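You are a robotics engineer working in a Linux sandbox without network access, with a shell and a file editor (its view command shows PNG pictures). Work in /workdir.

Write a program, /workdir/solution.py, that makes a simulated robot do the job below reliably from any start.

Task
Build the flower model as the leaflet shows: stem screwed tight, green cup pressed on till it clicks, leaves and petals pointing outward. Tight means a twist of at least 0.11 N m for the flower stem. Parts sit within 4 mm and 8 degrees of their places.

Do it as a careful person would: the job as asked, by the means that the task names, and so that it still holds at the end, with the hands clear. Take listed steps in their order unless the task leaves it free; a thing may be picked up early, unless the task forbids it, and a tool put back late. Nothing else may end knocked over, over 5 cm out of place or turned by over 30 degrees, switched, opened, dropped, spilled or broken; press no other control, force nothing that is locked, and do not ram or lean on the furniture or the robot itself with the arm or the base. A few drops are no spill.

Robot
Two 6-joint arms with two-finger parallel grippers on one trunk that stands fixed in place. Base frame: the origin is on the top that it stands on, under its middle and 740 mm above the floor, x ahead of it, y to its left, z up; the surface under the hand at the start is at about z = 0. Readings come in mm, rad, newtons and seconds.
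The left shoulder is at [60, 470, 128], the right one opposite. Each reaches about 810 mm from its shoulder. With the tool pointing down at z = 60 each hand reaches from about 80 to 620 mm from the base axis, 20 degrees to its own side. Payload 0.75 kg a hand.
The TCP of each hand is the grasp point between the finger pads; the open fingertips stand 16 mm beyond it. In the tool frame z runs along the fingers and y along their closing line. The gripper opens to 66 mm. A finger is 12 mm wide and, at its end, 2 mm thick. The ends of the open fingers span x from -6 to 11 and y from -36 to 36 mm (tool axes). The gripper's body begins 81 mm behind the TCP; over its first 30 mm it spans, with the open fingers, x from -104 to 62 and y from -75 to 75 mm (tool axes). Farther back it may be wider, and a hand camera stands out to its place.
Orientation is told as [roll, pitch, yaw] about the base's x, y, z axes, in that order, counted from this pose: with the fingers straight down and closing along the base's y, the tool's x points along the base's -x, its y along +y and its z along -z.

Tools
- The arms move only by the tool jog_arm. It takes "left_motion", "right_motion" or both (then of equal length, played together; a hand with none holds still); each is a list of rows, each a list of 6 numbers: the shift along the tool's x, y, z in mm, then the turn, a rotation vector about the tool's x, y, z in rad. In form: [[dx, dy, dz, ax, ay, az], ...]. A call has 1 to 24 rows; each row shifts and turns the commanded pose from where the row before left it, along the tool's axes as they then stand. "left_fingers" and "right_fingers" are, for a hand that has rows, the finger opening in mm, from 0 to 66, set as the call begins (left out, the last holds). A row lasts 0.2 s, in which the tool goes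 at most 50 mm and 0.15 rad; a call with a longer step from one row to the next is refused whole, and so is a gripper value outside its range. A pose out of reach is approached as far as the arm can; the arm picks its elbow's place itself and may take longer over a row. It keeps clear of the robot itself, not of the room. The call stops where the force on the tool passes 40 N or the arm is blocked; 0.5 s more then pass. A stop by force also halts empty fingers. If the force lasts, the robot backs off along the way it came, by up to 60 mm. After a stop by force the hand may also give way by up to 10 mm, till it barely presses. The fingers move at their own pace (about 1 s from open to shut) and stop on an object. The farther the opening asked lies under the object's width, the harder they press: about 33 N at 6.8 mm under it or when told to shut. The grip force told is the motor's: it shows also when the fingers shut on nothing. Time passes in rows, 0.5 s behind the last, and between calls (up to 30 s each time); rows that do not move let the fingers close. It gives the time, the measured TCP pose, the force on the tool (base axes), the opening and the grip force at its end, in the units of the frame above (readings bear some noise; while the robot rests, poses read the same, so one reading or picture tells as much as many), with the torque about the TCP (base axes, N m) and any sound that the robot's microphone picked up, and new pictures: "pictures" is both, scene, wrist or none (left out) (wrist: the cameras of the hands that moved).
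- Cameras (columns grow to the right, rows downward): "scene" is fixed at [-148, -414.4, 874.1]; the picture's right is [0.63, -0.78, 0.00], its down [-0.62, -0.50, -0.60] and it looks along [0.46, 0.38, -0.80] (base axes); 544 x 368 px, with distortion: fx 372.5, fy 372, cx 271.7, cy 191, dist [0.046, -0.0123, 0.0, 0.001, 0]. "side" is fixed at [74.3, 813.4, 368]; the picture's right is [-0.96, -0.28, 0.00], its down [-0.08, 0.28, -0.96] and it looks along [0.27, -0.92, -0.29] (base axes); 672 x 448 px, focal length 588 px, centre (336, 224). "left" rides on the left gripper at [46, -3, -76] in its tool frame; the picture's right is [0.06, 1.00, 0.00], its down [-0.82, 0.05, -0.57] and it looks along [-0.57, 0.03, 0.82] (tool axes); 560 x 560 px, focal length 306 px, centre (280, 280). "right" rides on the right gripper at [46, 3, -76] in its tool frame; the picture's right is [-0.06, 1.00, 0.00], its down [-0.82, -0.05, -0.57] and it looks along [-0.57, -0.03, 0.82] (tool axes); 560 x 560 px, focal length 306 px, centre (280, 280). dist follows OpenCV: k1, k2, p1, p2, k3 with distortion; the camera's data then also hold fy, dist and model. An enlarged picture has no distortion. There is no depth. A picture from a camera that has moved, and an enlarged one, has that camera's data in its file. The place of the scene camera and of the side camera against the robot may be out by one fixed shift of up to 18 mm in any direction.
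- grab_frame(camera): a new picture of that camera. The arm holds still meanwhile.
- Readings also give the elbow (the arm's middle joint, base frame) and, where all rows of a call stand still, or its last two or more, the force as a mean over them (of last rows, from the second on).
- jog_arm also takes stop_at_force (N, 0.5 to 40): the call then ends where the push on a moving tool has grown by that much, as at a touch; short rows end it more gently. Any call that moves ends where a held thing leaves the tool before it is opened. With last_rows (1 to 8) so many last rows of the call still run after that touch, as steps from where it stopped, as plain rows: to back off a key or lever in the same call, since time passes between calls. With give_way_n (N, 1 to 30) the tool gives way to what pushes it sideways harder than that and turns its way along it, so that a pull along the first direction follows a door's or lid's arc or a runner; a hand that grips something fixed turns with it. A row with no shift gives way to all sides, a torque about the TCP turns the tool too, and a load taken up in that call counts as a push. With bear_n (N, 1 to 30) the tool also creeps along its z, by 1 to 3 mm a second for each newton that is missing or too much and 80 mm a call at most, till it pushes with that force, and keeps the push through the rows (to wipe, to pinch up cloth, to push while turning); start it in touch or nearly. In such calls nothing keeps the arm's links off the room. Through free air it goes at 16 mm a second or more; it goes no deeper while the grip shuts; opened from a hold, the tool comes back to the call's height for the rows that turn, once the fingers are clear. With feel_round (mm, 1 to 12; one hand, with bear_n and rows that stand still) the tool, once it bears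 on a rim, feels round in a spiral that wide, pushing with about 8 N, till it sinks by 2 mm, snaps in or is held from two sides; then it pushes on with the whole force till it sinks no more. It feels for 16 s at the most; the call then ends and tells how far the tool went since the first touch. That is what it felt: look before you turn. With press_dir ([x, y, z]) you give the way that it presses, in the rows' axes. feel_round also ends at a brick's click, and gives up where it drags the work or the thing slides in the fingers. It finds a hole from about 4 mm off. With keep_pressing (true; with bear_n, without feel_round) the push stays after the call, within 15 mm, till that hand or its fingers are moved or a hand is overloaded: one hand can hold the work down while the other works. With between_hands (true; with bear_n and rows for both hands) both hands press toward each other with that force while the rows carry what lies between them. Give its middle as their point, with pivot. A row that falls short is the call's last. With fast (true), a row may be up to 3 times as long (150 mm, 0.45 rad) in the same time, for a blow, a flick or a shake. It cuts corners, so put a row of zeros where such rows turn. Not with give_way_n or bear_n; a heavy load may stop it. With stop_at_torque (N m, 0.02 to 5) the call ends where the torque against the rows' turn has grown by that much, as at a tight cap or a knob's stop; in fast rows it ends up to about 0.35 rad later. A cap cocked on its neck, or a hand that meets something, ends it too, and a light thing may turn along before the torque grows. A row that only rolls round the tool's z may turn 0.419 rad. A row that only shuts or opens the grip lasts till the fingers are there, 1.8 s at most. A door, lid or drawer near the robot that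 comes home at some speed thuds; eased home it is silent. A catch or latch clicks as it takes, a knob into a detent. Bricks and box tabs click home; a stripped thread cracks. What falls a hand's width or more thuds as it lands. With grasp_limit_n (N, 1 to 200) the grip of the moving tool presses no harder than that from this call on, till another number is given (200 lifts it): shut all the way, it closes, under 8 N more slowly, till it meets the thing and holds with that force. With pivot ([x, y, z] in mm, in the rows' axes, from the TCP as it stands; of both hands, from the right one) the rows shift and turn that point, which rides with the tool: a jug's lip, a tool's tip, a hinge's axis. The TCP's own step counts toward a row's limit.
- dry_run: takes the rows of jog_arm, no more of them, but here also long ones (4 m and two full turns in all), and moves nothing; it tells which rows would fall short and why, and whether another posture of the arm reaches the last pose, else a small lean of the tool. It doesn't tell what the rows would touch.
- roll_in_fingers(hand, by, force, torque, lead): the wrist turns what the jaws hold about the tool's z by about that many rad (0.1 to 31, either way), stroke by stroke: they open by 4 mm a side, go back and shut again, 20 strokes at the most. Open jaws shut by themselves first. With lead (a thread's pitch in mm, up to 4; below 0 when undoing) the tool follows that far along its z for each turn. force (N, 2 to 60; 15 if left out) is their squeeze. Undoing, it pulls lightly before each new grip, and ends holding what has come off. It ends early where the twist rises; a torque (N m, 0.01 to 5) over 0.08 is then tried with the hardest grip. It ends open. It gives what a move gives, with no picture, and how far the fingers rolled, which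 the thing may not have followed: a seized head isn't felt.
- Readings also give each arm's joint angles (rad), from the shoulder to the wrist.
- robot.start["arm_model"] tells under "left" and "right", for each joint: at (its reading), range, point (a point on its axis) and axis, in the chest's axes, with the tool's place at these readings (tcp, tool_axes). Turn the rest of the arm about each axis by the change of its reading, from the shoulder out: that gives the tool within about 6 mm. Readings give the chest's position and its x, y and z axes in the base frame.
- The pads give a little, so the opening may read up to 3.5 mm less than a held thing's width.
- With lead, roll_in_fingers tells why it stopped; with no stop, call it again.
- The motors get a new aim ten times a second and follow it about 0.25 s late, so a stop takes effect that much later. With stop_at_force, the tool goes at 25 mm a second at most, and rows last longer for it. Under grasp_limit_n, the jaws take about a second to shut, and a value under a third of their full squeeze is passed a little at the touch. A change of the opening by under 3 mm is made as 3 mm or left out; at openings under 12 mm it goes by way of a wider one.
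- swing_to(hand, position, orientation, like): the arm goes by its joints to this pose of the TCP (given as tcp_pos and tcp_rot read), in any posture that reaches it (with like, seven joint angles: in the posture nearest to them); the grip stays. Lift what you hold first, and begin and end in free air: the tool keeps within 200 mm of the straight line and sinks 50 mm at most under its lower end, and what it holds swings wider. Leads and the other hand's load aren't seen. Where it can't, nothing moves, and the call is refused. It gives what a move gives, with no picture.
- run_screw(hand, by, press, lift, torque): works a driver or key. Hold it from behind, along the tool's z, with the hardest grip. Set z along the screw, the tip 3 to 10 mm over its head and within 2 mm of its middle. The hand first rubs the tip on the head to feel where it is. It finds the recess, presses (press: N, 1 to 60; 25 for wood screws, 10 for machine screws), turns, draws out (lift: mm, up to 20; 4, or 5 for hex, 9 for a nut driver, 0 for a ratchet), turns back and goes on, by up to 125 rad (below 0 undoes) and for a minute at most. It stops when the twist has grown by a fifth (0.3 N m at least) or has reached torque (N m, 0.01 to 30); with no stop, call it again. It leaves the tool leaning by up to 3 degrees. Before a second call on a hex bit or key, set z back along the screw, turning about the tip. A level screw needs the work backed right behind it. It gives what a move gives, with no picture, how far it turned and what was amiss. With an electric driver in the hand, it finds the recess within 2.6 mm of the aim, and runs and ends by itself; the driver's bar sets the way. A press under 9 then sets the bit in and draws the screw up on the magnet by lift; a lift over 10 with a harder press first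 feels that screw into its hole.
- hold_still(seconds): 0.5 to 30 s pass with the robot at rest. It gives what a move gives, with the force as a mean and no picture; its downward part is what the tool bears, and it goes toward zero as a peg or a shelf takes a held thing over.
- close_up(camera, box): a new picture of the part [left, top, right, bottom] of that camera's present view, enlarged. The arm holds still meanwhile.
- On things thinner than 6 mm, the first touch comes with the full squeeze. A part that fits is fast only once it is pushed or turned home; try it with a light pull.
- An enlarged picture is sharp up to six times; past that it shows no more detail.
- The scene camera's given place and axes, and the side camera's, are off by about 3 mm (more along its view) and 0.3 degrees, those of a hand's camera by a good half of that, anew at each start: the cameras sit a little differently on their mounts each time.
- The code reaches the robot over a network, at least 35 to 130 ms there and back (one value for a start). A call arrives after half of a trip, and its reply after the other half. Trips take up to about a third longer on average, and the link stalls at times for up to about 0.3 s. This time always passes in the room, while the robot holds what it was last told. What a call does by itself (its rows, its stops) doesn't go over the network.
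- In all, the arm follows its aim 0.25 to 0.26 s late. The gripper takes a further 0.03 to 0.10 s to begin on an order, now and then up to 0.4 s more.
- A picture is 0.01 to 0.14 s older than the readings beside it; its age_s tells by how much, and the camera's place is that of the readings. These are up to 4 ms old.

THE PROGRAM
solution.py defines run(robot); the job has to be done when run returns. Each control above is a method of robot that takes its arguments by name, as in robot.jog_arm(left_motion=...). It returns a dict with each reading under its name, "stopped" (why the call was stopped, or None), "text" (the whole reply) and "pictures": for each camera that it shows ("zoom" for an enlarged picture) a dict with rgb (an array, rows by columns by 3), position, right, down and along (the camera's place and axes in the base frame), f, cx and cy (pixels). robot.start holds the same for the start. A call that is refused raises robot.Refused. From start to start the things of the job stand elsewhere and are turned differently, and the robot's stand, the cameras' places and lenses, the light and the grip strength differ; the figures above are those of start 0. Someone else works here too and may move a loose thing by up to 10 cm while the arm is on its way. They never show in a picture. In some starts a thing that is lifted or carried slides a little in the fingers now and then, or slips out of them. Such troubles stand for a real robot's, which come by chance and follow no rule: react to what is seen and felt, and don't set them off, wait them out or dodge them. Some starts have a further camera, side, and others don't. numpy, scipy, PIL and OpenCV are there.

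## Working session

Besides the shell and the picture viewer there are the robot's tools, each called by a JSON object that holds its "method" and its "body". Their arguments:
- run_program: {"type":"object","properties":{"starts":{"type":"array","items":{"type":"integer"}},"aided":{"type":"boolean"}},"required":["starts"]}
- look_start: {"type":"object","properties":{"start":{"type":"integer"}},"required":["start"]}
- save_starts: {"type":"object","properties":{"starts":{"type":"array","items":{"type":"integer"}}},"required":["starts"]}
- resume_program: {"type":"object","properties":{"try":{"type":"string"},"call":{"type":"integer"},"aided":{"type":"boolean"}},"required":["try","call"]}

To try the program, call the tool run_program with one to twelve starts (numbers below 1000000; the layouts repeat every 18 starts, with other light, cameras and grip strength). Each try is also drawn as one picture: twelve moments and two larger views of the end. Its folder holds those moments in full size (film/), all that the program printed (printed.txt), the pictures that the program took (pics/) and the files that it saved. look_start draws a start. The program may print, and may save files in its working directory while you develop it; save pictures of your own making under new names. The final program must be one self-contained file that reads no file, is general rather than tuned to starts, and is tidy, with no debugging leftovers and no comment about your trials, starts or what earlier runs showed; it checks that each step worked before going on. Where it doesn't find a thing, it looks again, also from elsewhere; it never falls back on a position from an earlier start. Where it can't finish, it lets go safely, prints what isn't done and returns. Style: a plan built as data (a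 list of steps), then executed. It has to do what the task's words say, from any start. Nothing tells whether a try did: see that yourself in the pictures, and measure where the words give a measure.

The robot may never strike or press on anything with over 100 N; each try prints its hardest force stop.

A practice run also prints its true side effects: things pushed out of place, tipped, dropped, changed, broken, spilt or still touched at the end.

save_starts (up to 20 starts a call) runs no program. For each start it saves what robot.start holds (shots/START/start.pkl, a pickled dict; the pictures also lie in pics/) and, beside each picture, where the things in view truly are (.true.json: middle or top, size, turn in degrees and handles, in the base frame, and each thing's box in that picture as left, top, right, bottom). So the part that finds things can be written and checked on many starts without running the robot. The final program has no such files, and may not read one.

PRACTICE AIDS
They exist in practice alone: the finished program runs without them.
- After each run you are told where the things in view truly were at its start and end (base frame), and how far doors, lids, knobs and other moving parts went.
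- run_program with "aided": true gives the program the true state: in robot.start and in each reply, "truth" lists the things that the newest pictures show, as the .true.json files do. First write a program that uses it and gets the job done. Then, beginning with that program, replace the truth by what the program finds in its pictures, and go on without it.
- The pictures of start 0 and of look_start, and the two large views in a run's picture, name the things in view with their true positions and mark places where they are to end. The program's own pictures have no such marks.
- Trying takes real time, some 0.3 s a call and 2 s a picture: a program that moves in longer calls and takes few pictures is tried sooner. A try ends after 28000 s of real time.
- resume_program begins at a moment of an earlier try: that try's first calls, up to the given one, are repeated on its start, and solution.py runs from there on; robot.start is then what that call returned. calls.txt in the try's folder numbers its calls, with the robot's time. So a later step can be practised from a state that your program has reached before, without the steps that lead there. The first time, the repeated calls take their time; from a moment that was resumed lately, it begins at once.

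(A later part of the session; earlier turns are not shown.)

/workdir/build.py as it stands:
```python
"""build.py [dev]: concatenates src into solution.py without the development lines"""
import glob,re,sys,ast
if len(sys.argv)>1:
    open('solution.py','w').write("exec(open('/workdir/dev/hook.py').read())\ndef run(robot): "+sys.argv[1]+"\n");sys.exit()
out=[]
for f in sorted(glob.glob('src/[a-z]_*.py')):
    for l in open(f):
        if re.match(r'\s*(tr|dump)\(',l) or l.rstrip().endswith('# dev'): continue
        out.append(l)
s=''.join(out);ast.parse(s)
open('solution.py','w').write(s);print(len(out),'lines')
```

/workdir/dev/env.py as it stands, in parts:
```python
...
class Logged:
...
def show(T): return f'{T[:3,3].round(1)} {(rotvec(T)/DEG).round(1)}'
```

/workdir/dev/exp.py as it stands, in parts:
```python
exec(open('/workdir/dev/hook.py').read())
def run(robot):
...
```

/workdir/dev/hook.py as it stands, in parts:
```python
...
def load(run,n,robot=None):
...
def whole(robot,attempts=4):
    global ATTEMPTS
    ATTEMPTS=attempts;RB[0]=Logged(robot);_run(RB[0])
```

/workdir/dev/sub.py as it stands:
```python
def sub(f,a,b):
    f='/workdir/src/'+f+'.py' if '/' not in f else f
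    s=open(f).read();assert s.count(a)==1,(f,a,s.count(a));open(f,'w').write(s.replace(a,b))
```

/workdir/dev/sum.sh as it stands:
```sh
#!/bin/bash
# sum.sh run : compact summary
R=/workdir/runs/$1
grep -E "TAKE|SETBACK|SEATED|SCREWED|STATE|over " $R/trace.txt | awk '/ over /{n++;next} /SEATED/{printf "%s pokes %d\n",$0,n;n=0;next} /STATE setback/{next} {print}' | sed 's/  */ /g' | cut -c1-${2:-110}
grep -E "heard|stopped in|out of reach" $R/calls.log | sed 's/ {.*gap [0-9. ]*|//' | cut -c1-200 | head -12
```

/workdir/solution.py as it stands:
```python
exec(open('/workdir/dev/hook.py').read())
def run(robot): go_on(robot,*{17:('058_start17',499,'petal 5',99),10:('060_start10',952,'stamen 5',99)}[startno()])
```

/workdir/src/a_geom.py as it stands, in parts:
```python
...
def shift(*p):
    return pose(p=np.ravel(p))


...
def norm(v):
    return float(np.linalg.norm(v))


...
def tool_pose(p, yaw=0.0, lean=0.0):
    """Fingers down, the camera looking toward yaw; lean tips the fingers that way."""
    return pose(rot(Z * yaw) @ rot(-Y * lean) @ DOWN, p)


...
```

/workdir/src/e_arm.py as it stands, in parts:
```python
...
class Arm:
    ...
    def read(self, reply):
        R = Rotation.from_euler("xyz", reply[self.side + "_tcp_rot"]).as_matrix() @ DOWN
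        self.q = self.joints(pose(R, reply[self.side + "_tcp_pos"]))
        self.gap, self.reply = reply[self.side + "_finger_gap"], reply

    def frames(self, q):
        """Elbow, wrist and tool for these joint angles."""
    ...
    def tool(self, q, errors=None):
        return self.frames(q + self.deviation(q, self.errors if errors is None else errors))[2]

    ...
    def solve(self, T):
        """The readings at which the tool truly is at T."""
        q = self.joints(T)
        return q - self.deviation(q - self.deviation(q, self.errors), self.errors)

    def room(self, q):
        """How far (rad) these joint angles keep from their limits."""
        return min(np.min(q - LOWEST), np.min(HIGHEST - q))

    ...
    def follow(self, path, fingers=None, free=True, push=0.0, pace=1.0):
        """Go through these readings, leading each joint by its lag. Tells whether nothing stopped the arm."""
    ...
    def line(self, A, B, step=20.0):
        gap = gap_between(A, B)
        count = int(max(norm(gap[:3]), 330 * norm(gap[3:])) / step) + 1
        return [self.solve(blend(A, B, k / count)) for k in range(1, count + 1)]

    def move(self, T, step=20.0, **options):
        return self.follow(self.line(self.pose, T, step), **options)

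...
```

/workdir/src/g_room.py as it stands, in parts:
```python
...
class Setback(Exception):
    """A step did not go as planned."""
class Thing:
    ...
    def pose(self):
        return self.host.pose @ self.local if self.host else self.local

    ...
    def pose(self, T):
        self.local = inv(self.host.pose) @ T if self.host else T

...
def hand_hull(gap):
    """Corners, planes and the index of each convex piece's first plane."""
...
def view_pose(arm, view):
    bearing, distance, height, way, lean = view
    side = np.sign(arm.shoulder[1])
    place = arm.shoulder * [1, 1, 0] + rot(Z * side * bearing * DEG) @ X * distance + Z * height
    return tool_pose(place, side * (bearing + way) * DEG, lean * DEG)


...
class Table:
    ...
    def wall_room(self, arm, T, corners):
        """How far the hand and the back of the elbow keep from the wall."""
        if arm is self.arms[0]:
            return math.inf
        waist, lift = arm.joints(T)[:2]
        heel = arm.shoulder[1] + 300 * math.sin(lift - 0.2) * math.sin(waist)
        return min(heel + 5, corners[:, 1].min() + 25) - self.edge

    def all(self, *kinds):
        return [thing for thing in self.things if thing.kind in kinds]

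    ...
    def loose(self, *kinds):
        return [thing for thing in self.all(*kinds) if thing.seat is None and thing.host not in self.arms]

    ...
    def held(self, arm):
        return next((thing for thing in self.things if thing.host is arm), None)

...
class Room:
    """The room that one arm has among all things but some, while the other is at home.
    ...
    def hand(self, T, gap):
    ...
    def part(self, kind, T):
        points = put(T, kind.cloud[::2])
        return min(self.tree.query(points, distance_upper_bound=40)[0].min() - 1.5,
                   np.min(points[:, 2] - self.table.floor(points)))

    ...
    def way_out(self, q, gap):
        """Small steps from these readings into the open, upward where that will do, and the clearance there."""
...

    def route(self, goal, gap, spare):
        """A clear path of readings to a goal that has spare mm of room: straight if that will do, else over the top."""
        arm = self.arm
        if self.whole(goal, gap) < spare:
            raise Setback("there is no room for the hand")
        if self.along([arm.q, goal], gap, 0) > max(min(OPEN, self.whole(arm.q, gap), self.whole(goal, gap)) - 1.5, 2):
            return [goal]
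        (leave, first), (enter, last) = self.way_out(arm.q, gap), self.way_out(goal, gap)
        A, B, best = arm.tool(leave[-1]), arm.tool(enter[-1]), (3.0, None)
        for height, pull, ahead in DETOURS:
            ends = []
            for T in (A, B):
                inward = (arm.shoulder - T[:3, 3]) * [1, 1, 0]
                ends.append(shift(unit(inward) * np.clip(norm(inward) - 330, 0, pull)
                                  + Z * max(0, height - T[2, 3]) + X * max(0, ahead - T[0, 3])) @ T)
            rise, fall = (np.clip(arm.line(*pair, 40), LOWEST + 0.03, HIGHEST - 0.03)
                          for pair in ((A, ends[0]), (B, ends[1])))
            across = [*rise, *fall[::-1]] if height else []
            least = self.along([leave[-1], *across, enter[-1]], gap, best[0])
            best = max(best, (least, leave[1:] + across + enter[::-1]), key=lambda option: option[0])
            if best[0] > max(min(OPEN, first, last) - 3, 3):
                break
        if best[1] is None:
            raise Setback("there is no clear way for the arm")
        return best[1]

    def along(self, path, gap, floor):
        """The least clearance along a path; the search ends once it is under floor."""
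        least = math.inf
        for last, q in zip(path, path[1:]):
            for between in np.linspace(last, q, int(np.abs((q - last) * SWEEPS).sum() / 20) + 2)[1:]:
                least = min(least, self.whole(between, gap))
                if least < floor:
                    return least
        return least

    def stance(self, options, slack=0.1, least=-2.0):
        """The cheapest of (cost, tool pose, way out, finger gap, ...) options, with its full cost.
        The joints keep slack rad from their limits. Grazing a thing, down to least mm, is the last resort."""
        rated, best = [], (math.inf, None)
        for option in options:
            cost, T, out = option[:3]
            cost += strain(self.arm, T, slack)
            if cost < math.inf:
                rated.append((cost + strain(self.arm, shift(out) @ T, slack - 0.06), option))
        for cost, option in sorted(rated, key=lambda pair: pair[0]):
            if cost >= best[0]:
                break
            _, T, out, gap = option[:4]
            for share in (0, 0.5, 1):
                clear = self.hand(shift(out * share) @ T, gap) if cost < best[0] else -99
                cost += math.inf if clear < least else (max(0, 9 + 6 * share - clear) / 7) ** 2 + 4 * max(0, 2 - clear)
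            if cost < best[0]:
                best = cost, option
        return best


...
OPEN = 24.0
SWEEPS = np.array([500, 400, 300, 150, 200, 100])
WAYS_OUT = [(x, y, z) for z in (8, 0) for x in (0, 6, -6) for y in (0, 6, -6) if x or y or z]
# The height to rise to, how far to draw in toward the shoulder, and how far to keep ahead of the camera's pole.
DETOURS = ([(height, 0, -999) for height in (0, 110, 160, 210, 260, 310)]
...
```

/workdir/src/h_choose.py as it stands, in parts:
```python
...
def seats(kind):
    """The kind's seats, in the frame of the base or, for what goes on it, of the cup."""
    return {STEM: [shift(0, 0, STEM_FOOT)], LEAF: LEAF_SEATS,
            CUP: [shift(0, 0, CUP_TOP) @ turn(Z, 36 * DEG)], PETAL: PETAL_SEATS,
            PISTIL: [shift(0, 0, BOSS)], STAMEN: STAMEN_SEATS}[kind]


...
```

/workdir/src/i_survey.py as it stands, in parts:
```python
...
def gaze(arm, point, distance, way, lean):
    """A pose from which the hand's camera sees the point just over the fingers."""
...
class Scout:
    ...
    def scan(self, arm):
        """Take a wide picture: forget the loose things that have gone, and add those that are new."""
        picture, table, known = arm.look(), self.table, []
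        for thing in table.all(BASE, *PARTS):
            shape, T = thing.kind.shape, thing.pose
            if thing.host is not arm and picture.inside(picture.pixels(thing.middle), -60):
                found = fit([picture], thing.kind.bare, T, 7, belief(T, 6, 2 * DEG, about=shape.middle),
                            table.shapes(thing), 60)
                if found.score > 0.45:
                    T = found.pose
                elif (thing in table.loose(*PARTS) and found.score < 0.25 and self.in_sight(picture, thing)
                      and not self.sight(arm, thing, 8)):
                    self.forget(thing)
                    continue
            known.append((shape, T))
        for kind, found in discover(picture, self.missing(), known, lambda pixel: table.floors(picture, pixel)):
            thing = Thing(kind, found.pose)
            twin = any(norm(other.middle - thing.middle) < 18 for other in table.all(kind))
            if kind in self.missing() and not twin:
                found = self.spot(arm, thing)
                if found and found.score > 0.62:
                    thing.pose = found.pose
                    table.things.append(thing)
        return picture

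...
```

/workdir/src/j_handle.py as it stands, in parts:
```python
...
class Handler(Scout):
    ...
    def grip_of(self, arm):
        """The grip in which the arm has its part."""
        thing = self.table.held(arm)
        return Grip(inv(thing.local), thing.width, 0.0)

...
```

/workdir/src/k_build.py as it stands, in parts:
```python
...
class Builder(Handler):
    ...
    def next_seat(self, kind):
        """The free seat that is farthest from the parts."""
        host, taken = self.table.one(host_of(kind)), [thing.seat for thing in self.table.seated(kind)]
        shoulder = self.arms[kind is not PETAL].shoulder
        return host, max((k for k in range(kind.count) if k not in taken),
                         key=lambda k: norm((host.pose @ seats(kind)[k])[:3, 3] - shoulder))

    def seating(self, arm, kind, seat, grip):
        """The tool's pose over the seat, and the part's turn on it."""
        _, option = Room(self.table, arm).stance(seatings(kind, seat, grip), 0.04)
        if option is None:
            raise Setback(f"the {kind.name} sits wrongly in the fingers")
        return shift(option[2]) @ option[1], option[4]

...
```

{"method": "resume_program", "body": {"try": "058_start17", "call": 499}}

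```text
start 17: the program ran to its end; ended at 1067 s after 298 calls; force stops 0; side effects: none; picture: runs/061_start17/film.png
truly, at the start (base frame, mm): flower model base middle [263.0, 36.0, 26.0], turned -171.0 degrees; model petal middle [203.0, 389.0, 11.0], turned -54.0 degrees; model petal middle [328.0, 335.0, 35.0], turned -89.0 degrees; model petal middle [523.0, 321.0, 4.0], turned 113.0 degrees; model petal middle [286.0, 214.0, 35.0], turned -89.0 degrees; model petal middle [376.0, 216.0, 35.0], turned -89.0 degrees; model leaf middle [523.0, -363.0, 3.0], turned 29.0 degrees; model leaf middle [393.0, -288.0, 41.0], turned -89.0 degrees; model stamen middle [248.0, -146.0, 44.0], turned -89.0 degrees; model stamen middle [249.0, -188.0, 44.0], turned -89.0 degrees; model stamen middle [250.0, -230.0, 44.0], turned -89.0 degrees; model stamen middle [251.0, -272.0, 44.0], turned -89.0 degrees; model stamen middle [252.0, -314.0, 44.0], turned -89.0 degrees; model pistil middle [325.0, -347.0, 47.0], turned -175.0 degrees; flower stem middle [301.0, -180.0, 67.0], turned -89.0 degrees; sepal cup middle [394.0, -142.0, 34.0], turned -89.0 degrees
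truly, at the end (base frame, mm): flower model base middle [263.0, 36.0, 26.0], turned -171.0 degrees; model petal middle [200.0, 99.0, 191.0], turned 135.0 degrees; model petal middle [183.0, -8.0, 187.0], turned -153.0 degrees; model petal middle [280.0, -57.0, 180.0], turned -81.0 degrees; model petal middle [307.0, 116.0, 186.0], turned 63.0 degrees; model petal middle [357.0, 20.0, 180.0], turned -9.0 degrees; model leaf middle [339.0, 77.0, 50.0], turned 29.0 degrees; model leaf middle [179.0, 52.0, 50.0], turned 169.0 degrees; model stamen middle [251.0, 2.0, 194.0], turned -177.0 degrees; model stamen middle [233.0, 39.0, 196.0], turned -144.0 degrees; model stamen middle [290.0, 10.0, 193.0], turned -29.0 degrees; model stamen middle [296.0, 49.0, 194.0], turned -126.0 degrees; model stamen middle [260.0, 67.0, 196.0], turned -45.0 degrees; model pistil middle [267.0, 32.0, 214.0], turned -113.0 degrees; flower stem middle [263.0, 36.0, 91.0], turned -76.0 degrees; sepal cup middle [257.0, 36.0, 164.0], turned -99.0 degrees
```

View /workdir/v/a.png

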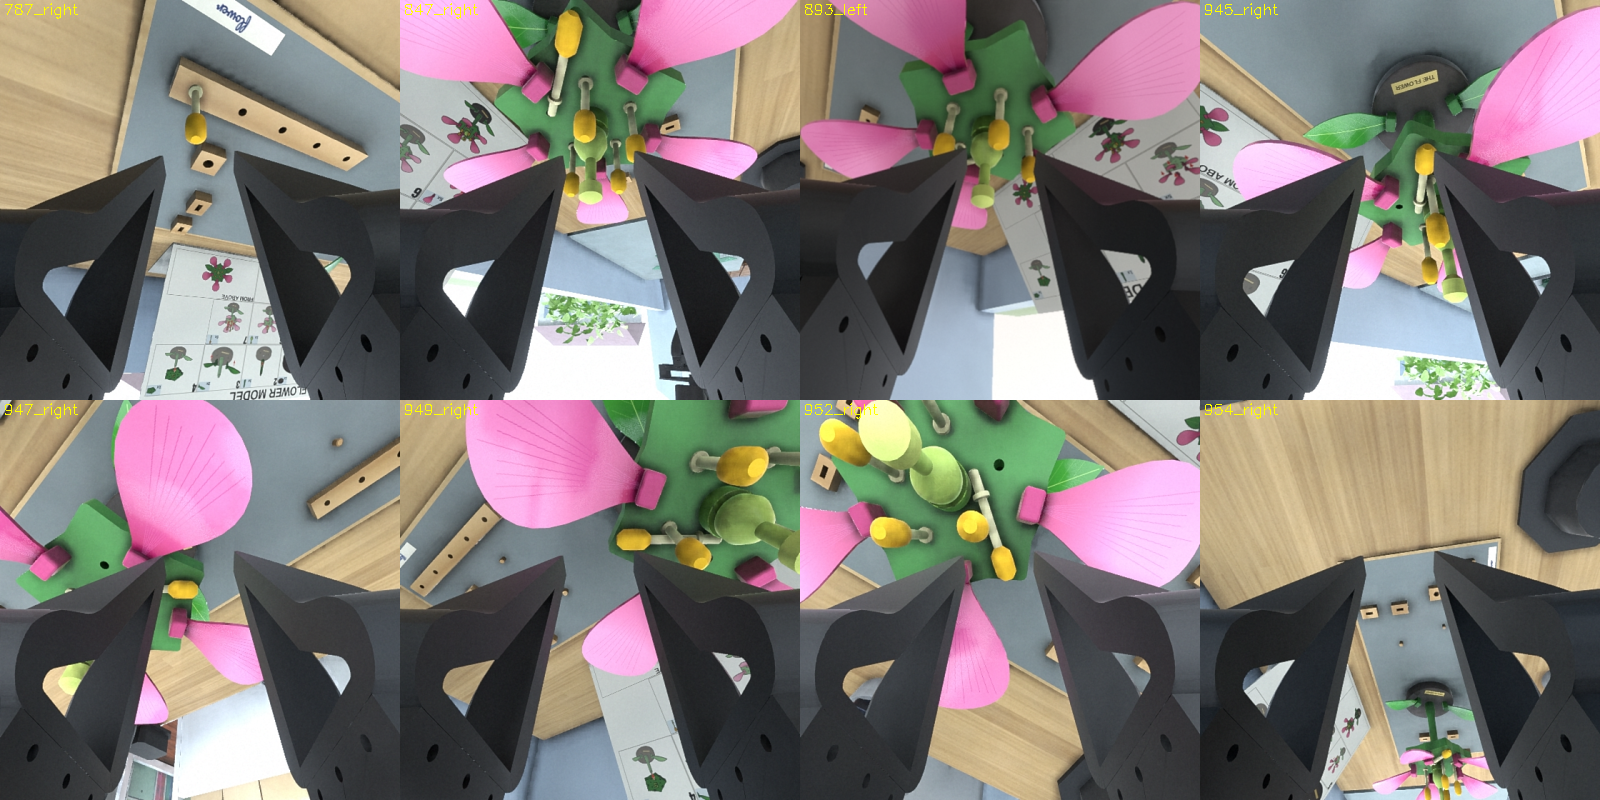

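```bash
cd /workdir; bash dev/sum.sh 061_start17 | head -8; python3 - <<'E'
exec(open('dev/sub.py').read())
sub('i_survey',"            twin = any(norm(other.middle - thing.middle) < 18 for other in table.all(kind))\n","            twin = any(norm(put(other.pose - thing.pose, kind.patch.middle)) < 13 for other in table.all(kind))\n")
E
python3 build.py "whole(robot,5)"
```

```text
508 TAKE petal left cost 7.0 lean 49 off [-0.3 0.3 -0.1 0.1 0.2 0.1] gap 16.2
530 TAKE petal left cost 1.1 lean 30 off [ 0.2 -0.1 -0.1 0.2 0.3 -0.3] gap 12.4
550 SEATED petal [ 0.8 -0. 0.4 0.2 3.9 0. ] pokes 1
550 STATE put in petal 5
562 TAKE pistil right cost 0.7 lean 15 off [ 5. 0.9 22.7] gap 23.7
582 SEATED pistil [-1. 0.1 -0.4 -0. -0.3 -0.9] pokes 1
582 STATE put in the pistil
591 TAKE stamen right cost 1.9 lean 30 off [23.5 -0.3 51.1] gap 11.8
```

{"method": "run_program", "body": {"starts": [20,22,23,27]}}

```text
start 20: the program ran to its end; ended at 1128 s after 841 calls; force stops 0; side effects: none; picture: runs/062_start20/film.png
truly, at the start (base frame, mm): flower model base middle [289.0, 104.0, 26.0], turned -88.0 degrees; model petal middle [181.0, 284.0, 8.0], turned 15.0 degrees; model petal middle [321.0, 423.0, 10.0], turned -93.0 degrees; model petal middle [430.0, 384.0, 35.0], turned -90.0 degrees; model petal middle [300.0, 264.0, 35.0], turned -90.0 degrees; model petal middle [390.0, 264.0, 35.0], turned -90.0 degrees; model leaf middle [460.0, -240.0, 41.0], turned -90.0 degrees; model leaf middle [355.0, -308.0, 7.0], turned 41.0 degrees; model stamen middle [253.0, -95.0, 44.0], turned -90.0 degrees; model stamen middle [253.0, -137.0, 44.0], turned -90.0 degrees; model stamen middle [253.0, -179.0, 44.0], turned -90.0 degrees; model stamen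 middle [253.0, -221.0, 44.0], turned -90.0 degrees; model stamen middle [253.0, -263.0, 44.0], turned -90.0 degrees; model pistil middle [244.0, -45.0, 47.0], turned 159.0 degrees; flower stem middle [305.0, -130.0, 67.0], turned -90.0 degrees; sepal cup middle [406.0, -68.0, 34.0], turned 1.0 degrees
truly, at the end (base frame, mm): flower model base middle [289.0, 104.0, 26.0], turned -88.0 degrees; model petal middle [211.0, 153.0, 185.0], turned 147.0 degrees; model petal middle [217.0, 45.0, 181.0], turned -141.0 degrees; model petal middle [381.0, 108.0, 186.0], turned 3.0 degrees; model petal middle [312.0, 192.0, 188.0], turned 75.0 degrees; model petal middle [322.0, 17.0, 182.0], turned -69.0 degrees; model leaf middle [257.0, 183.0, 50.0], turned 112.0 degrees; model leaf middle [263.0, 22.0, 50.0], turned -108.0 degrees; model stamen middle [315.0, 124.0, 196.0], turned 159.0 degrees; model stamen middle [276.0, 134.0, 195.0], turned -107.0 degrees; model stamen middle [317.0, 84.0, 194.0], turned 40.0 degrees; model stamen middle [255.0, 100.0, 194.0], turned 5.0 degrees; model stamen middle [280.0, 70.0, 193.0], turned -105.0 degrees; model pistil middle [288.0, 102.0, 213.0], turned 0.0 degrees; flower stem middle [289.0, 104.0, 91.0], turned -77.0 degrees; sepal cup middle [287.0, 96.0, 163.0], turned -15.0 degrees
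put in leaf 2: the leaf is not where it was
put in petal 5: the petal is not where it was
put in stamen 1: there is no clear way for the arm
put in stamen 1: there is no clear way for the arm
put in stamen 1: there is no clear way for the arm
The flower is built.

start 22: the program ran to its end; ended at 980 s after 766 calls; force stops 0; side effects: none; picture: runs/062_start22/film.png
truly, at the start (base frame, mm): flower model base middle [323.0, -3.0, 26.0], turned -19.0 degrees; model petal middle [203.0, 331.0, 6.0], turned -112.0 degrees; model petal middle [345.0, 284.0, 35.0], turned -90.0 degrees; model petal middle [467.0, 305.0, 15.0], turned 155.0 degrees; model petal middle [300.0, 164.0, 35.0], turned -90.0 degrees; model petal middle [390.0, 164.0, 35.0], turned -90.0 degrees; model leaf middle [460.0, -340.0, 41.0], turned -90.0 degrees; model leaf middle [395.0, -340.0, 41.0], turned -90.0 degrees; model stamen middle [253.0, -195.0, 44.0], turned -90.0 degrees; model stamen middle [253.0, -237.0, 44.0], turned -90.0 degrees; model stamen middle [253.0, -279.0, 44.0], turned -90.0 degrees; model stamen middle [253.0, -321.0, 44.0], turned -90.0 degrees; model stamen middle [253.0, -363.0, 44.0], turned -90.0 degrees; model pistil middle [295.0, -384.0, 47.0], turned -88.0 degrees; flower stem middle [305.0, -230.0, 67.0], turned -90.0 degrees; sepal cup middle [400.0, -195.0, 34.0], turned -90.0 degrees
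truly, at the end (base frame, mm): flower model base middle [323.0, -2.0, 26.0], turned -19.0 degrees; model petal middle [247.0, -55.0, 184.0], turned -145.0 degrees; model petal middle [349.0, -91.0, 184.0], turned -74.0 degrees; model petal middle [354.0, 85.0, 184.0], turned 71.0 degrees; model petal middle [250.0, 54.0, 184.0], turned 142.0 degrees; model petal middle [415.0, -5.0, 184.0], turned -1.0 degrees; model leaf middle [238.0, -5.0, 50.0], turned -179.0 degrees; model leaf middle [390.0, -56.0, 50.0], turned -39.0 degrees; model stamen middle [312.0, -34.0, 194.0], turned -77.0 degrees; model stamen middle [313.0, 30.0, 194.0], turned -58.0 degrees; model stamen middle [351.0, 16.0, 194.0], turned -72.0 degrees; model stamen middle [289.0, -2.0, 194.0], turned -95.0 degrees; model stamen middle [350.0, -23.0, 194.0], turned -30.0 degrees; model pistil middle [323.0, -3.0, 213.0], turned -2.0 degrees; flower stem middle [323.0, -2.0, 91.0], turned -103.0 degrees; sepal cup middle [316.0, -2.0, 163.0], turned -91.0 degrees
The flower is built.

start 23: the program ran to its end; ended at 1106 s after 852 calls; force stops 0; side effects: none; picture: runs/062_start23/film.png
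truly, at the start (base frame, mm): flower model base middle [311.0, 26.0, 26.0], turned 9.0 degrees; model petal middle [180.0, 285.0, 8.0], turned 2.0 degrees; model petal middle [342.0, 288.0, 35.0], turned -90.0 degrees; model petal middle [482.0, 376.0, 4.0], turned 173.0 degrees; model petal middle [296.0, 168.0, 35.0], turned -90.0 degrees; model petal middle [386.0, 168.0, 35.0], turned -90.0 degrees; model leaf middle [478.0, -401.0, 7.0], turned 84.0 degrees; model leaf middle [389.0, -336.0, 41.0], turned -90.0 degrees; model stamen middle [248.0, -191.0, 44.0], turned -90.0 degrees; model stamen middle [248.0, -233.0, 44.0], turned -90.0 degrees; model stamen middle [247.0, -275.0, 44.0], turned -90.0 degrees; model stamen middle [247.0, -317.0, 44.0], turned -90.0 degrees; model stamen middle [247.0, -359.0, 44.0], turned -90.0 degrees; model pistil middle [188.0, -254.0, 47.0], turned -133.0 degrees; flower stem middle [300.0, -226.0, 67.0], turned -90.0 degrees; sepal cup middle [394.0, -191.0, 34.0], turned -90.0 degrees
truly, at the end (base frame, mm): flower model base middle [311.0, 26.0, 26.0], turned 8.0 degrees; model petal middle [392.0, 69.0, 185.0], turned 28.0 degrees; model petal middle [377.0, -39.0, 184.0], turned -44.0 degrees; model petal middle [270.0, -57.0, 184.0], turned -116.0 degrees; model petal middle [295.0, 116.0, 185.0], turned 100.0 degrees; model petal middle [219.0, 39.0, 184.0], turned 172.0 degrees; model leaf middle [235.0, -15.0, 50.0], turned -152.0 degrees; model leaf middle [395.0, 9.0, 50.0], turned -12.0 degrees; model stamen middle [344.0, 20.0, 194.0], turned 45.0 degrees; model stamen middle [286.0, 49.0, 194.0], turned -28.0 degrees; model stamen middle [325.0, 56.0, 195.0], turned -80.0 degrees; model stamen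 middle [281.0, 10.0, 194.0], turned -81.0 degrees; model stamen middle [316.0, -8.0, 194.0], turned -39.0 degrees; model pistil middle [310.0, 25.0, 213.0], turned -102.0 degrees; flower stem middle [311.0, 26.0, 91.0], turned -120.0 degrees; sepal cup middle [304.0, 22.0, 163.0], turned -62.0 degrees
put in leaf 2: the leaf is not where it was
put in petal 1: the petal is not in its seat
put in petal 3: the petal is not where it was
The flower is built.

start 27: the program ran to its end; ended at 1043 s after 799 calls; force stops 0; side effects: none; picture: runs/062_start27/film.png
truly, at the start (base frame, mm): flower model base middle [290.0, 113.0, 26.0], turned -91.0 degrees; model petal middle [223.0, 445.0, 7.0], turned -146.0 degrees; model petal middle [345.0, 384.0, 35.0], turned -90.0 degrees; model petal middle [430.0, 384.0, 35.0], turned -90.0 degrees; model petal middle [300.0, 264.0, 35.0], turned -90.0 degrees; model petal middle [390.0, 264.0, 35.0], turned -90.0 degrees; model leaf middle [460.0, -240.0, 41.0], turned -90.0 degrees; model leaf middle [188.0, -304.0, 3.0], turned -67.0 degrees; model stamen middle [253.0, -95.0, 44.0], turned -90.0 degrees; model stamen middle [253.0, -137.0, 44.0], turned -90.0 degrees; model stamen middle [253.0, -179.0, 44.0], turned -90.0 degrees; model stamen middle [253.0, -221.0, 44.0], turned -90.0 degrees; model stamen middle [253.0, -263.0, 44.0], turned -90.0 degrees; model pistil middle [331.0, -290.0, 47.0], turned 173.0 degrees; flower stem middle [305.0, -130.0, 67.0], turned -90.0 degrees; sepal cup middle [400.0, -95.0, 34.0], turned -90.0 degrees
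truly, at the end (base frame, mm): flower model base middle [290.0, 112.0, 26.0], turned -91.0 degrees; model petal middle [319.0, 200.0, 185.0], turned 71.0 degrees; model petal middle [214.0, 59.0, 183.0], turned -145.0 degrees; model petal middle [317.0, 24.0, 184.0], turned -73.0 degrees; model petal middle [216.0, 167.0, 183.0], turned 143.0 degrees; model petal middle [382.0, 111.0, 186.0], turned -1.0 degrees; model leaf middle [262.0, 193.0, 50.0], turned 109.0 degrees; model leaf middle [260.0, 32.0, 50.0], turned -111.0 degrees; model stamen middle [317.0, 132.0, 195.0], turned -174.0 degrees; model stamen middle [280.0, 144.0, 194.0], turned -100.0 degrees; model stamen middle [255.0, 113.0, 194.0], turned -51.0 degrees; model stamen middle [279.0, 80.0, 194.0], turned -95.0 degrees; model stamen middle [317.0, 92.0, 195.0], turned -79.0 degrees; model pistil middle [289.0, 112.0, 213.0], turned 105.0 degrees; flower stem middle [290.0, 112.0, 91.0], turned -71.0 degrees; sepal cup middle [282.0, 112.0, 163.0], turned -91.0 degrees
put in petal 1: the petal is not where it was
put in petal 5: there is no clear way for the arm
put in petal 5: there is no clear way for the arm
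put in petal 5: there is no clear way for the arm
The flower is built.
```

```bash
cd /workdir; for s in 20 23 27; do echo == $s; bash dev/sum.sh 062_start$s 90 | grep -B2 -A2 -E "SETBACK|heard|reach" | grep -v STATE; done; grep -h EDGE runs/062*/trace.txt
```

```text
== 20
296 SEATED leaf [ 0. 0.5 -0.4 -0. 4. 0. ] pokes 1
304 SETBACK the leaf is not where it was
314 TAKE leaf right cost 1.5 lean 31 off [-0. 0.7 -0.2 0.2 -0.2 0.1] gap 12.8
335 TAKE leaf right cost 1.5 lean 49 off [-0.1 -0.1 0. -0. -0. 0.1] gap 12.7
--
550 SEATED petal [ 1.5 0.2 -0.7 -0.1 5.8 0.4] pokes 1
557 SETBACK the petal is not where it was
568 TAKE petal left cost 0.7 lean 25 off [-0.4 -0.4 0.4 -0. -0. -0.3] gap 12.5
591 SEATED petal [ 0.3 -0.1 0.7 -0.1 4. 0. ] pokes 1
--
644 TAKE stamen left cost 1.4 lean 15 off [-7.6 -0.2 58. ] gap 11.8
646 SETBACK there is no clear way for the arm
646 SETBACK there is no clear way for the arm
646 SETBACK there is no clear way for the arm
692 SEATED stamen [-0.8 0.6 0.9 -0.8 -1. -0. ] pokes 1
--
301 t=451.7 jog_arm the right upper arm leant on something, up to 34 N | stops so far: 1 | stopped in row 12 (right hand): the arm was blocked (upper arm on something outside); the commanded pose is n
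411 t=572.3 jog_arm heard: snap | stops so far: 1
== 23
285 SEATED leaf [-0.2 0.2 -0.4 0.1 3.9 -0.1] pokes 1
295 SETBACK the leaf is not where it was
304 TAKE leaf right cost 1.5 lean 45 off [-0. 0.7 -0. -0.2 -0.1 -0.3] gap 12.5
324 SEATED leaf [-0.2 0.1 -1. -0.1 4.7 0.2] pokes 1
--
391 TAKE petal left cost 1.2 lean 5 off [0.4 0.2 0.6 0. 0.1 0.1] gap 12.2
467 SETBACK the petal is not in its seat
479 TAKE petal left cost 4.3 lean 28 off [ 0.9 0.4 0.6 0.1 0.2 -0.2] gap 12.2
504 SEATED petal [ 1.1 0.6 -0.3 0.2 2.7 0. ] pokes 2
--
533 SEATED petal [ 0.5 -0.6 1.1 0.2 4.1 -0. ] pokes 1
538 SETBACK the petal is not where it was
550 TAKE petal right cost 2.8 lean 40 off [ 0.1 -1.3 -0.2 0.2 0.1 -0.1] gap 12.5
575 TAKE petal left cost 2.5 lean 10 off [-0. 0.2 0.5 -0.1 0. -0.1] gap 12.2
--
379 t=530.9 jog_arm heard: snap
== 27
381 SETBACK the petal is not where it was
392 TAKE petal left cost 0.5 lean 2 off [-0.3 1.8 -1. -0.3 -0. -0. ] gap 17.9
417 SEATED petal [ 1. -0.1 0.5 0.6 3.7 -0.4] pokes 1
--
531 TAKE petal left cost 5.7 lean 7 off [-0.2 0.3 0.1 -0.4 0.3 0.4] gap 12.5
533 SETBACK there is no clear way for the arm
533 SETBACK there is no clear way for the arm
533 SETBACK there is no clear way for the arm
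575 SEATED petal [0.5 0.2 1.1 0.1 3.9 0. ] pokes 1
--
374 t=516.6 jog_arm heard: snap
76 EDGE -560.8
82 EDGE -653.0
73 EDGE -649.0
74 EDGE -561.0
```

```bash
cd /workdir; sed -n '296,304p' runs/062_start20/calls.log | cut -c1-400; cd /tmp/w; cat > e6.py <<'E'
exec(open('/workdir/dev/hook.py').read())
import re
b=load('062_start20',296);tb=b.table;L,R=b.arms
fs=sorted(glob.glob('/workdir/runs/062_start20/pics/*_right.json'))
print([os.path.basename(f) for f in fs if 290<int(os.path.basename(f)[:3])<340])
t=tb.loose(LEAF)[0];print(show(t.pose))
for way,lean in CLOSE_LOOKS[:4]:
    T=gaze(R,t.middle*[1,1,0],330,way,lean)
    if T is not None: q=R.solve(T);print(way,T[:3,3].round(),(q/DEG).round(),tb.wall_room(R,T,put(T,hand_hull(32)[0])),[x.round() for x in R.frames(q)[:2]])
E
python3 e6.py
```

```text
296 t=None close_up {'camera': 'left', 'box': [173, 0, 461, 288]} 
297 t=443.0 jog_arm {'left_motion': 11} pos [353.3, 499.3, 332.2] F [1.2, 0.1, -4.5] M [-0.05, -0.11, -0.03] gap 32.5 0.0 | 
298 t=447.7 jog_arm {'right_motion': 20, 'right_fingers': 32.0} pos [284.3, -351.8, 55.0] F [2.7, 5.2, -0.8] M [-0.02, -0.1, -0.17] gap 31.6 0.1 | 
299 t=None grab_frame {'camera': 'right'} 
300 t=None close_up {'camera': 'right', 'box': [211, 139, 349, 277]} 
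301 t=451.7 jog_arm {'right_motion': 12} pos [283.6, -354.9, 209.3] F [0.9, -0.7, 3.2] M [-0.03, 0.22, 0.02] gap 31.6 0.1 | the right upper arm leant on something, up to 34 N | stops so far: 1 | stopped in row 12 (right hand): the arm was blocked (upper arm on something outside); the commanded pose is now the measured one
302 t=454.7 jog_arm {'right_motion': 12} pos [363.6, -321.5, 246.9] F [-5.9, -2.6, -5.0] M [0.02, -0.25, -0.03] gap 31.6 0.0 | stops so far: 1
303 t=None grab_frame {'camera': 'right'} 
304 t=None close_up {'camera': 'right', 'box': [213, 77, 357, 221]} 
[]
[ 321.9 -337.    26.2] [131.5  65.5  41.3]
0 [ 282. -346.  231.] [ 29. -19. 108.   2.  77.  -4.] 23.210669087513338 [array([ -28., -518.,  417.]), array([ 236., -374.,  424.])]
90 [ 369. -325.  245.] [ 25.   7.  80.   2.  93. -98.] 87.79901703659965 [array([  95., -454.,  431.]), array([ 368., -329.,  446.])]
-90 [ 346. -284.  245.] [32.  7. 80.  2. 93. 90.] 85.57490236993374 [array([  93., -449.,  431.]), array([ 346., -288.,  446.])]
160 [ 296. -314.  238.] [  40.  -15.  105.   -8.   74. -151.] 9.76837179671952 [array([  -2., -522.,  423.]), array([ 228., -329.,  426.])]
```

```bash
cd /workdir; cat > solution.py <<'E'
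exec(open('/workdir/dev/hook.py').read())
def run(robot):
    R=RB[0]=Logged(robot);a=Arm(R,'right')
    for q0 in(85,60,45,30,15):
        Q=lambda q1:np.array([q0,q1,95,0,75,0])*DEG
        a.follow([Q(0)])
        for q1 in np.arange(-1.5,-50,-1.5):
            ok=a.follow([Q(q1)])
            if 'leant' in a.reply['text'] or not ok or abs(a.q[0]/DEG-q0)>0.6 or a.q[1]/DEG-q1>1:
                print(q0,q1,(a.q/DEG).round(1)[:3],'heel %.0f'%(-470+300*math.sin(a.q[1]-.197)*math.sin(a.q[0])),a.reply['text'].split('\n')[-1][-90:] if 'leant' not in a.reply['text'] else 'LEANT')
                if 'leant' in a.reply['text'] or not ok: break
        a.follow([Q(0)])
    a.follow([a.solve(tool_pose([400,-450,250],-90*DEG,60*DEG))])
    for y in range(-500,-680,-3):
        a.move(tool_pose([400,y,250],-90*DEG,60*DEG))
        if a.pose[1,3]-y>5: print('tip',put(a.pose,[-6,0,16]),a.reply['right_ft_force']);break
    a.move(tool_pose([400,-450,250],-90*DEG,60*DEG))
E
```

```text
(no output)
```

{"method": "run_program", "body": {"starts": [20]}}

```text
start 20: the program ran to its end; ended at 95 s after 105 calls; force stops 0; side effects: none; picture: runs/063_start20/film.png
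truly, at the start (base frame, mm): flower model base middle [289.0, 104.0, 26.0], turned -88.0 degrees; model petal middle [181.0, 284.0, 8.0], turned 15.0 degrees; model petal middle [321.0, 423.0, 10.0], turned -93.0 degrees; model petal middle [430.0, 384.0, 35.0], turned -90.0 degrees; model petal middle [300.0, 264.0, 35.0], turned -90.0 degrees; model petal middle [390.0, 264.0, 35.0], turned -90.0 degrees; model leaf middle [460.0, -240.0, 41.0], turned -90.0 degrees; model leaf middle [355.0, -308.0, 7.0], turned 41.0 degrees; model stamen middle [253.0, -95.0, 44.0], turned -90.0 degrees; model stamen middle [253.0, -137.0, 44.0], turned -90.0 degrees; model stamen middle [253.0, -179.0, 44.0], turned -90.0 degrees; model stamen middle [253.0, -221.0, 44.0], turned -90.0 degrees; model stamen middle [253.0, -263.0, 44.0], turned -90.0 degrees; model pistil middle [244.0, -45.0, 47.0], turned 159.0 degrees; flower stem middle [305.0, -130.0, 67.0], turned -90.0 degrees; sepal cup middle [406.0, -68.0, 34.0], turned 1.0 degrees
truly, at the end (base frame, mm): flower model base middle [289.0, 104.0, 26.0], turned -88.0 degrees; model petal middle [181.0, 284.0, 8.0], turned 15.0 degrees; model petal middle [321.0, 423.0, 10.0], turned -93.0 degrees; model petal middle [430.0, 384.0, 35.0], turned -90.0 degrees; model petal middle [300.0, 264.0, 35.0], turned -90.0 degrees; model petal middle [390.0, 264.0, 35.0], turned -90.0 degrees; model leaf middle [460.0, -240.0, 41.0], turned -90.0 degrees; model leaf middle [355.0, -308.0, 7.0], turned 41.0 degrees; model stamen middle [253.0, -95.0, 44.0], turned -90.0 degrees; model stamen middle [253.0, -137.0, 44.0], turned -90.0 degrees; model stamen middle [253.0, -179.0, 44.0], turned -90.0 degrees; model stamen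 middle [253.0, -221.0, 44.0], turned -90.0 degrees; model stamen middle [253.0, -263.0, 44.0], turned -90.0 degrees; model pistil middle [244.0, -45.0, 47.0], turned 159.0 degrees; flower stem middle [305.0, -130.0, 67.0], turned -90.0 degrees; sepal cup middle [406.0, -68.0, 34.0], turned 1.0 degrees
85 -13.5 [ 84.7 -11.7  94.8] heel -587 LEANT
60 -12.0 [ 60.2 -11.1  95. ] heel -569 LEANT
45 -13.5 [ 45.3 -12.5  94.7] heel -556 LEANT
30 -19.5 [ 29.8 -17.5  94.9] heel -542 LEANT
15 -33.0 [ 15.1 -32.5  95. ] heel -524 LEANT
tip [ 400.41 -604.75  246.64] [-11.9, 6.6, -1.4]
```

```bash
cd /workdir; python3 - <<'E'
exec(open('dev/sub.py').read())
sub('g_room','''        heel = arm.shoulder[1] + 300 * math.sin(lift - 0.2) * math.sin(waist)
        return min(heel + 5, corners[:, 1].min() + 25) - self.edge
''','''        elbow = arm.shoulder[1] + min(305 * math.sin(lift - back) * math.sin(waist) for back in (0, 0.22))
        return min(elbow - 78 * abs(math.cos(waist)), corners[:, 1].min()) - (self.edge - 35)
''')
sub('g_room',"How far the hand and the back of the elbow keep","How far the hand and the elbow keep")
sub('dev/hook.py','EDGES={','EDGES={2:-561,9:-561,')
E
cd /tmp/w; cat > e6.py <<'E'
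exec(open('/workdir/dev/hook.py').read())
b=load('062_start20',646);tb=b.table;L,R=b.arms
for q in([84.7,-11.7],[60.2,-11.1],[45.3,-12.5],[29.8,-17.5],[15.1,-32.5]):
    T=R.frames(np.r_[q,95,0,75,0]*DEG)[2];print(round(tb.wall_room(R,T,put(T,hand_hull(66)[0]))),end=' ')
tb.edge=-545
for v in VIEWS+FURTHER_VIEWS:
    T=view_pose(R,v);print(round(tb.wall_room(R,T,put(T,hand_hull(66)[0]))),end='; ')
print()
for run,n,kind in(('062_start20',646,STAMEN),('062_start27',533,PETAL)):
    b=load(run,n);tb=b.table;arm=next(filter(tb.held,b.arms));room=Room(tb,arm);th=tb.held(arm)
    host,k=b.next_seat(kind);T=b.seating(arm,kind,host.pose@seats(kind)[k],b.grip_of(arm))[0];q=arm.solve(T)
    print(run,arm.side,arm.pose[:3,3].round(),(arm.q/DEG).round(),'->',T[:3,3].round(),(q/DEG).round(),'base',host.pose[:3,3].round())
    for x in(arm.q,q):
        p,c=room.way_out(x,arm.gap);U=arm.tool(x)
        print('  whole %.1f hand %.1f part %.1f'%(room.whole(x,arm.gap),room.hand(U,arm.gap),room.part(kind,U@th.local)),len(p),round(c,1),[round(room.whole(y,arm.gap),1) for y in p],(arm.tool(p[-1])[:3,3]-U[:3,3]).round())
E
python3 e6.py; awk '$1>=646 && $1<=692' /workdir/runs/062_start20/trace.txt | grep -E "view|TAKE|over" | head
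```

```text
-6 -19 -21 -18 -6 25; 51; 40; 31; 20; 71; 36; -22; 64; -119; 149; 81; 
062_start20 left [251. -92. 104.] [-75.  57.  33.  12.  81. 134.] -> [324. 131. 257.] [-45.  26.  56. -15. 100. -87.] base [292. 103. 173.]
  whole 9.5 hand 14.9 part 9.5 9 26.3 [np.float64(9.5), np.float64(16.5), np.float64(20.2), np.float64(20.8), np.float64(18.1), np.float64(17.9), np.float64(17.7), np.float64(20.2), np.float64(26.3)] [ 6. 12. 64.]
  whole 10.6 hand 20.8 part 10.6 4 29.3 [np.float64(10.6), np.float64(17.5), np.float64(21.5), np.float64(29.3)] [18. 18. 24.]
062_start27 left [309. 308.  63.] [ -30.    7.  117.   -5.   55. -112.] -> [264. 135. 221.] [-58.  26.  62.   0. 106. -20.] base [300. 109. 174.]
  whole 4.2 hand 19.6 part 4.2 4 28.0 [np.float64(4.2), np.float64(12.1), np.float64(19.8), np.float64(28.0)] [ 0. 12. 24.]
  whole 10.6 hand 27.4 part 10.6 3 26.5 [np.float64(10.6), np.float64(18.5), np.float64(26.5)] [-0. -0. 16.]
646 view 1.02 [0. 0. 0.]
646 view 1.02 [0. 0. 0.]
646 view 1.02 [0. 0. 0.]
665 view 1.02 [0. 0. 0.]
679 over 1.2 [-0.7  0.7 16.9]
```

```bash
cd /workdir; python3 - <<'E'
exec(open('dev/sub.py').read())
sub('g_room',"for back in (0, 0.22))","for back in (0, 0.2))")
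sub('g_room',"min(elbow - 78 * abs(math.cos(waist)), corners[:, 1].min()) - (self.edge - 35)","min(elbow - 72 * abs(math.cos(waist)) - 10, corners[:, 1].min() - 3) - (self.edge - 38)")
s=open('src/g_room.py').read()
i=s.index("    def route(");j=s.index("    def stance(")
s=s[:i]+'''    def route(self, goal, gap, spare):
        """A clear path of readings to a goal that has spare mm of room: straight, over the top, or else round about."""
        arm, there = self.arm, self.whole(goal, gap)
        if there < spare:
            raise Setback("there is no room for the hand")
        if self.clear([arm.q, goal], gap, max(min(OPEN, self.whole(arm.q, gap), there) - 1.5, 2)):
            return [goal]
        (leave, first), (enter, last) = self.way_out(arm.q, gap), self.way_out(goal, gap)
        least = max(min(OPEN, first, last) - 3, 3)
        for height in (0, 110, 160, 210, 260, 310):
            rise, fall = (np.clip(arm.line(T, shift(0, 0, max(0, height - T[2, 3])) @ T, 40), LOWEST + 0.03, HIGHEST - 0.03)
                          for T in (arm.tool(leave[-1]), arm.tool(enter[-1])))
            across = [*rise, *fall[::-1]] if height else []
            if self.clear([leave[-1], *across, enter[-1]], gap, least):
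                return leave[1:] + across + enter[::-1]
        for share in (1, 0.5, 0.2):
            across = self.roam(leave[-1], enter[-1], gap, least * share)
            if across:
                return leave[1:] + across + enter[::-1]
        raise Setback("there is no clear way for the arm")

    def reach(self, start, goal, gap, least):
        """How far the joints can go from start toward goal with least mm of room."""
        steps = np.linspace(start, goal, int(np.abs((goal - start) * SWEEPS).sum() / 20) + 2)
        return next((last for last, q in zip(steps, steps[1:]) if self.whole(q, gap) < least), goal)

    def clear(self, path, gap, least):
        return all(self.reach(last, q, gap, least) is q for last, q in zip(path, path[1:]))

    def roam(self, start, goal, gap, least):
        """Two trees of paths grow toward the same random readings till they meet. Gives the readings between."""
        chance, trees = np.random.default_rng(0), ([[start]], [[goal]])
        for k in range(250):
            target = start + chance.uniform() * (goal - start) + chance.normal(size=6) * ROAMING * (1 + k / 80)
            target = np.clip(target, LOWEST + 0.03, HIGHEST - 0.03)
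            for tree in trees:
                path = min(tree, key=lambda each: norm((each[-1] - target) * SWEEPS))
                tree.append(path + [self.reach(path[-1], target, gap, least)])
            if all(tree[-1][-1] is target for tree in trees):
                path = trees[0][-1] + trees[1][-1][-2::-1]
                for n in range(len(path) - 2, 0, -1):
                    if self.clear([path[n - 1], path[n + 1]], gap, least):
                        del path[n]
                return path[1:]
        return None

'''+s[j:]
i=s.index("# The height to rise to")
s=s[:i]+"ROAMING = np.array([0.15, 0.15, 0.15, 0.06, 0.1, 0.15])\n"
s=s.replace('Gives the readings between."""','Gives the path, or None."""')
open('src/g_room.py','w').write(s)
E
cd /tmp/w; cat > e6.py <<'E'
exec(open('/workdir/dev/hook.py').read())
for run,n,kind in(('062_start20',646,STAMEN),('062_start27',533,PETAL)):
    b=load(run,n);tb=b.table;arm=next(filter(tb.held,b.arms));room=Room(tb,arm);th=tb.held(arm)
    host,k=b.next_seat(kind);T=b.seating(arm,kind,host.pose@seats(kind)[k],b.grip_of(arm))[0];q=arm.solve(T)
    t0=time.time();p=room.route(q,arm.gap,-4);print(time.time()-t0)
    for x in p: print('  ',arm.tool(x)[:3,3].round(),(x/DEG).round(),round(room.whole(x,arm.gap)))
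E
python3 e6.py; cd /workdir; awk '$1>=391 && $1<=480' runs/062_start23/trace.txt | grep -vE "bear" | cut -c1-135 | uniq -w 22
```

```text
0.13404059410095215
   [251. -98. 112.] [-75.  59.  27.  12.  84. 134.] 17
   [251. -98. 120.] [-75.  59.  25.  12.  86. 134.] 20
   [245. -98. 128.] [-76.  59.  24.  12.  87. 134.] 21
   [239. -98. 136.] [-77.  59.  23.  12.  89. 134.] 18
   [245. -92. 144.] [-76.  57.  24.  12.  89. 134.] 18
   [251. -86. 152.] [-75.  56.  25.  12.  89. 135.] 18
   [257. -80. 160.] [-74.  55.  26.  12.  89. 136.] 20
   [257. -80. 168.] [-74.  56.  23.  12.  91. 136.] 26
   [272. -68. 189.] [-72.  53.  24.  10.  92. 123.] 23
   [262.  97. 493.] [-63.  18.  23.   3.  99.  17.] 437
   [342. 149. 281.] [-42.  27.  49. -15. 106. -85.] 29
   [342. 149. 281.] [-42.  27.  49. -15. 106. -85.] 29
   [336. 143. 273.] [-43.  26.  52. -15. 104. -86.] 22
   [330. 137. 265.] [-44.  26.  54. -15. 102. -86.] 17
   [324. 131. 257.] [-45.  26.  56. -15. 100. -87.] 11
0.4483988285064697
   [309. 308.  71.] [ -30.    7.  117.   -5.   57. -113.] 12
   [309. 314.  79.] [ -29.    5.  116.   -5.   59. -112.] 20
   [309. 320.  87.] [ -27.    4.  116.   -5.   60. -111.] 28
   [411. 407. 210.] [ -5.  -0.  97.  -9.  68. -90.] 168
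   [355. 228. 311.] [-37.  -6.  88.  -4.  65. -46.] 270
   [264. 135. 237.] [-58.  26.  59.  -0. 109. -20.] 26
   [264. 135. 237.] [-58.  26.  59.  -0. 109. -20.] 26
   [264. 135. 229.] [-58.  26.  60.   0. 108. -20.] 19
   [264. 135. 221.] [-58.  26.  62.   0. 106. -20.] 11
391 TAKE petal left cost 1.2 lean 5 off [0.4 0.2 0.6 0.  0.1 0.1] gap 12.2
393  fit examine held 0.97 91 [148.2 283.6  16.6] tilt 25.1 d [0.2 0.  0.8] [-0.1 -0.3 -0.2]
393 EXAMINED 0.97 0.97 91 [ 0.2  0.   0.8 -0.1 -0.3 -0.2] True
393 view 0.41 [0. 0. 0.]
396  fit spot cup 0.99 271 [320.8  26.3 173. ] tilt 2.0 d [ 0.1 -0.   0. ] [-0.1  0.  -0.1]
398  fit examine held 0.92 92 [359.3  -8.1 201.5] tilt 2.1 d [-0.2  0.   0.1] [ 0.   0.1 -0.1]
398 EXAMINED 0.92 0.92 92 [-0.2  0.   0.1  0.   0.1 -0.1] True
402 over 1.2 [-1.  1. 17.]
403    lower [ 0.3 -0.4 11.8] [6.2, -12.1, 3.6] 12.2
427  fit spot petal 0.26 227 [358.1  -9.9 175.7] tilt 1.3 d [1.1 1.  1.1] [-0.2  1.  -4.6]
429  fit spot cup 0.94 296 [321.7  24.8 172.9] tilt 1.5 d [ 0.1 -1.7 -0.1] [3.1 0.6 0.8]
430  fit spot petal 0.33 274 [358.3 -11.9 172.7] tilt 6.0 d [ 0.8 -0.5  0.9] [-0.9  4.5  0.3]
447  fit spot petal 0.25 191 [618.7  80.5  13.3] tilt 34.2 d [1.  0.9 0.4] [ 1.6  0.3 -2.1]
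448  fit spot petal 0.32 173 [475.5 162.3  14.1] tilt 31.3 d [-3.6 -2.9 -0.5] [-0.8  0.7 -0.3]
467  fit spot petal 0.56 93 [366.5 -90.9 200.4] tilt 37.1 d [-3.3  2.8  0.6] [ 0.1  0.2 -1.6]
467 SETBACK the petal is not in its seat
467 STATE setback
471  fit spot petal 0.96 276 [353.6 329.3  23.4] tilt 2.1 d [-2.7  2.   1.7] [ 1.2 -1.1  0.4]
474  fit spot petal 0.95 266 [353.2 328.8  22.8] tilt 2.0 d [ 0.5 -0.4 -0.6] [ 0.  -0.1  0.3]
479 TAKE petal left cost 4.3 lean 28 off [ 0.9  0.4  0.6  0.1  0.2 -0.2] gap 12.2
```

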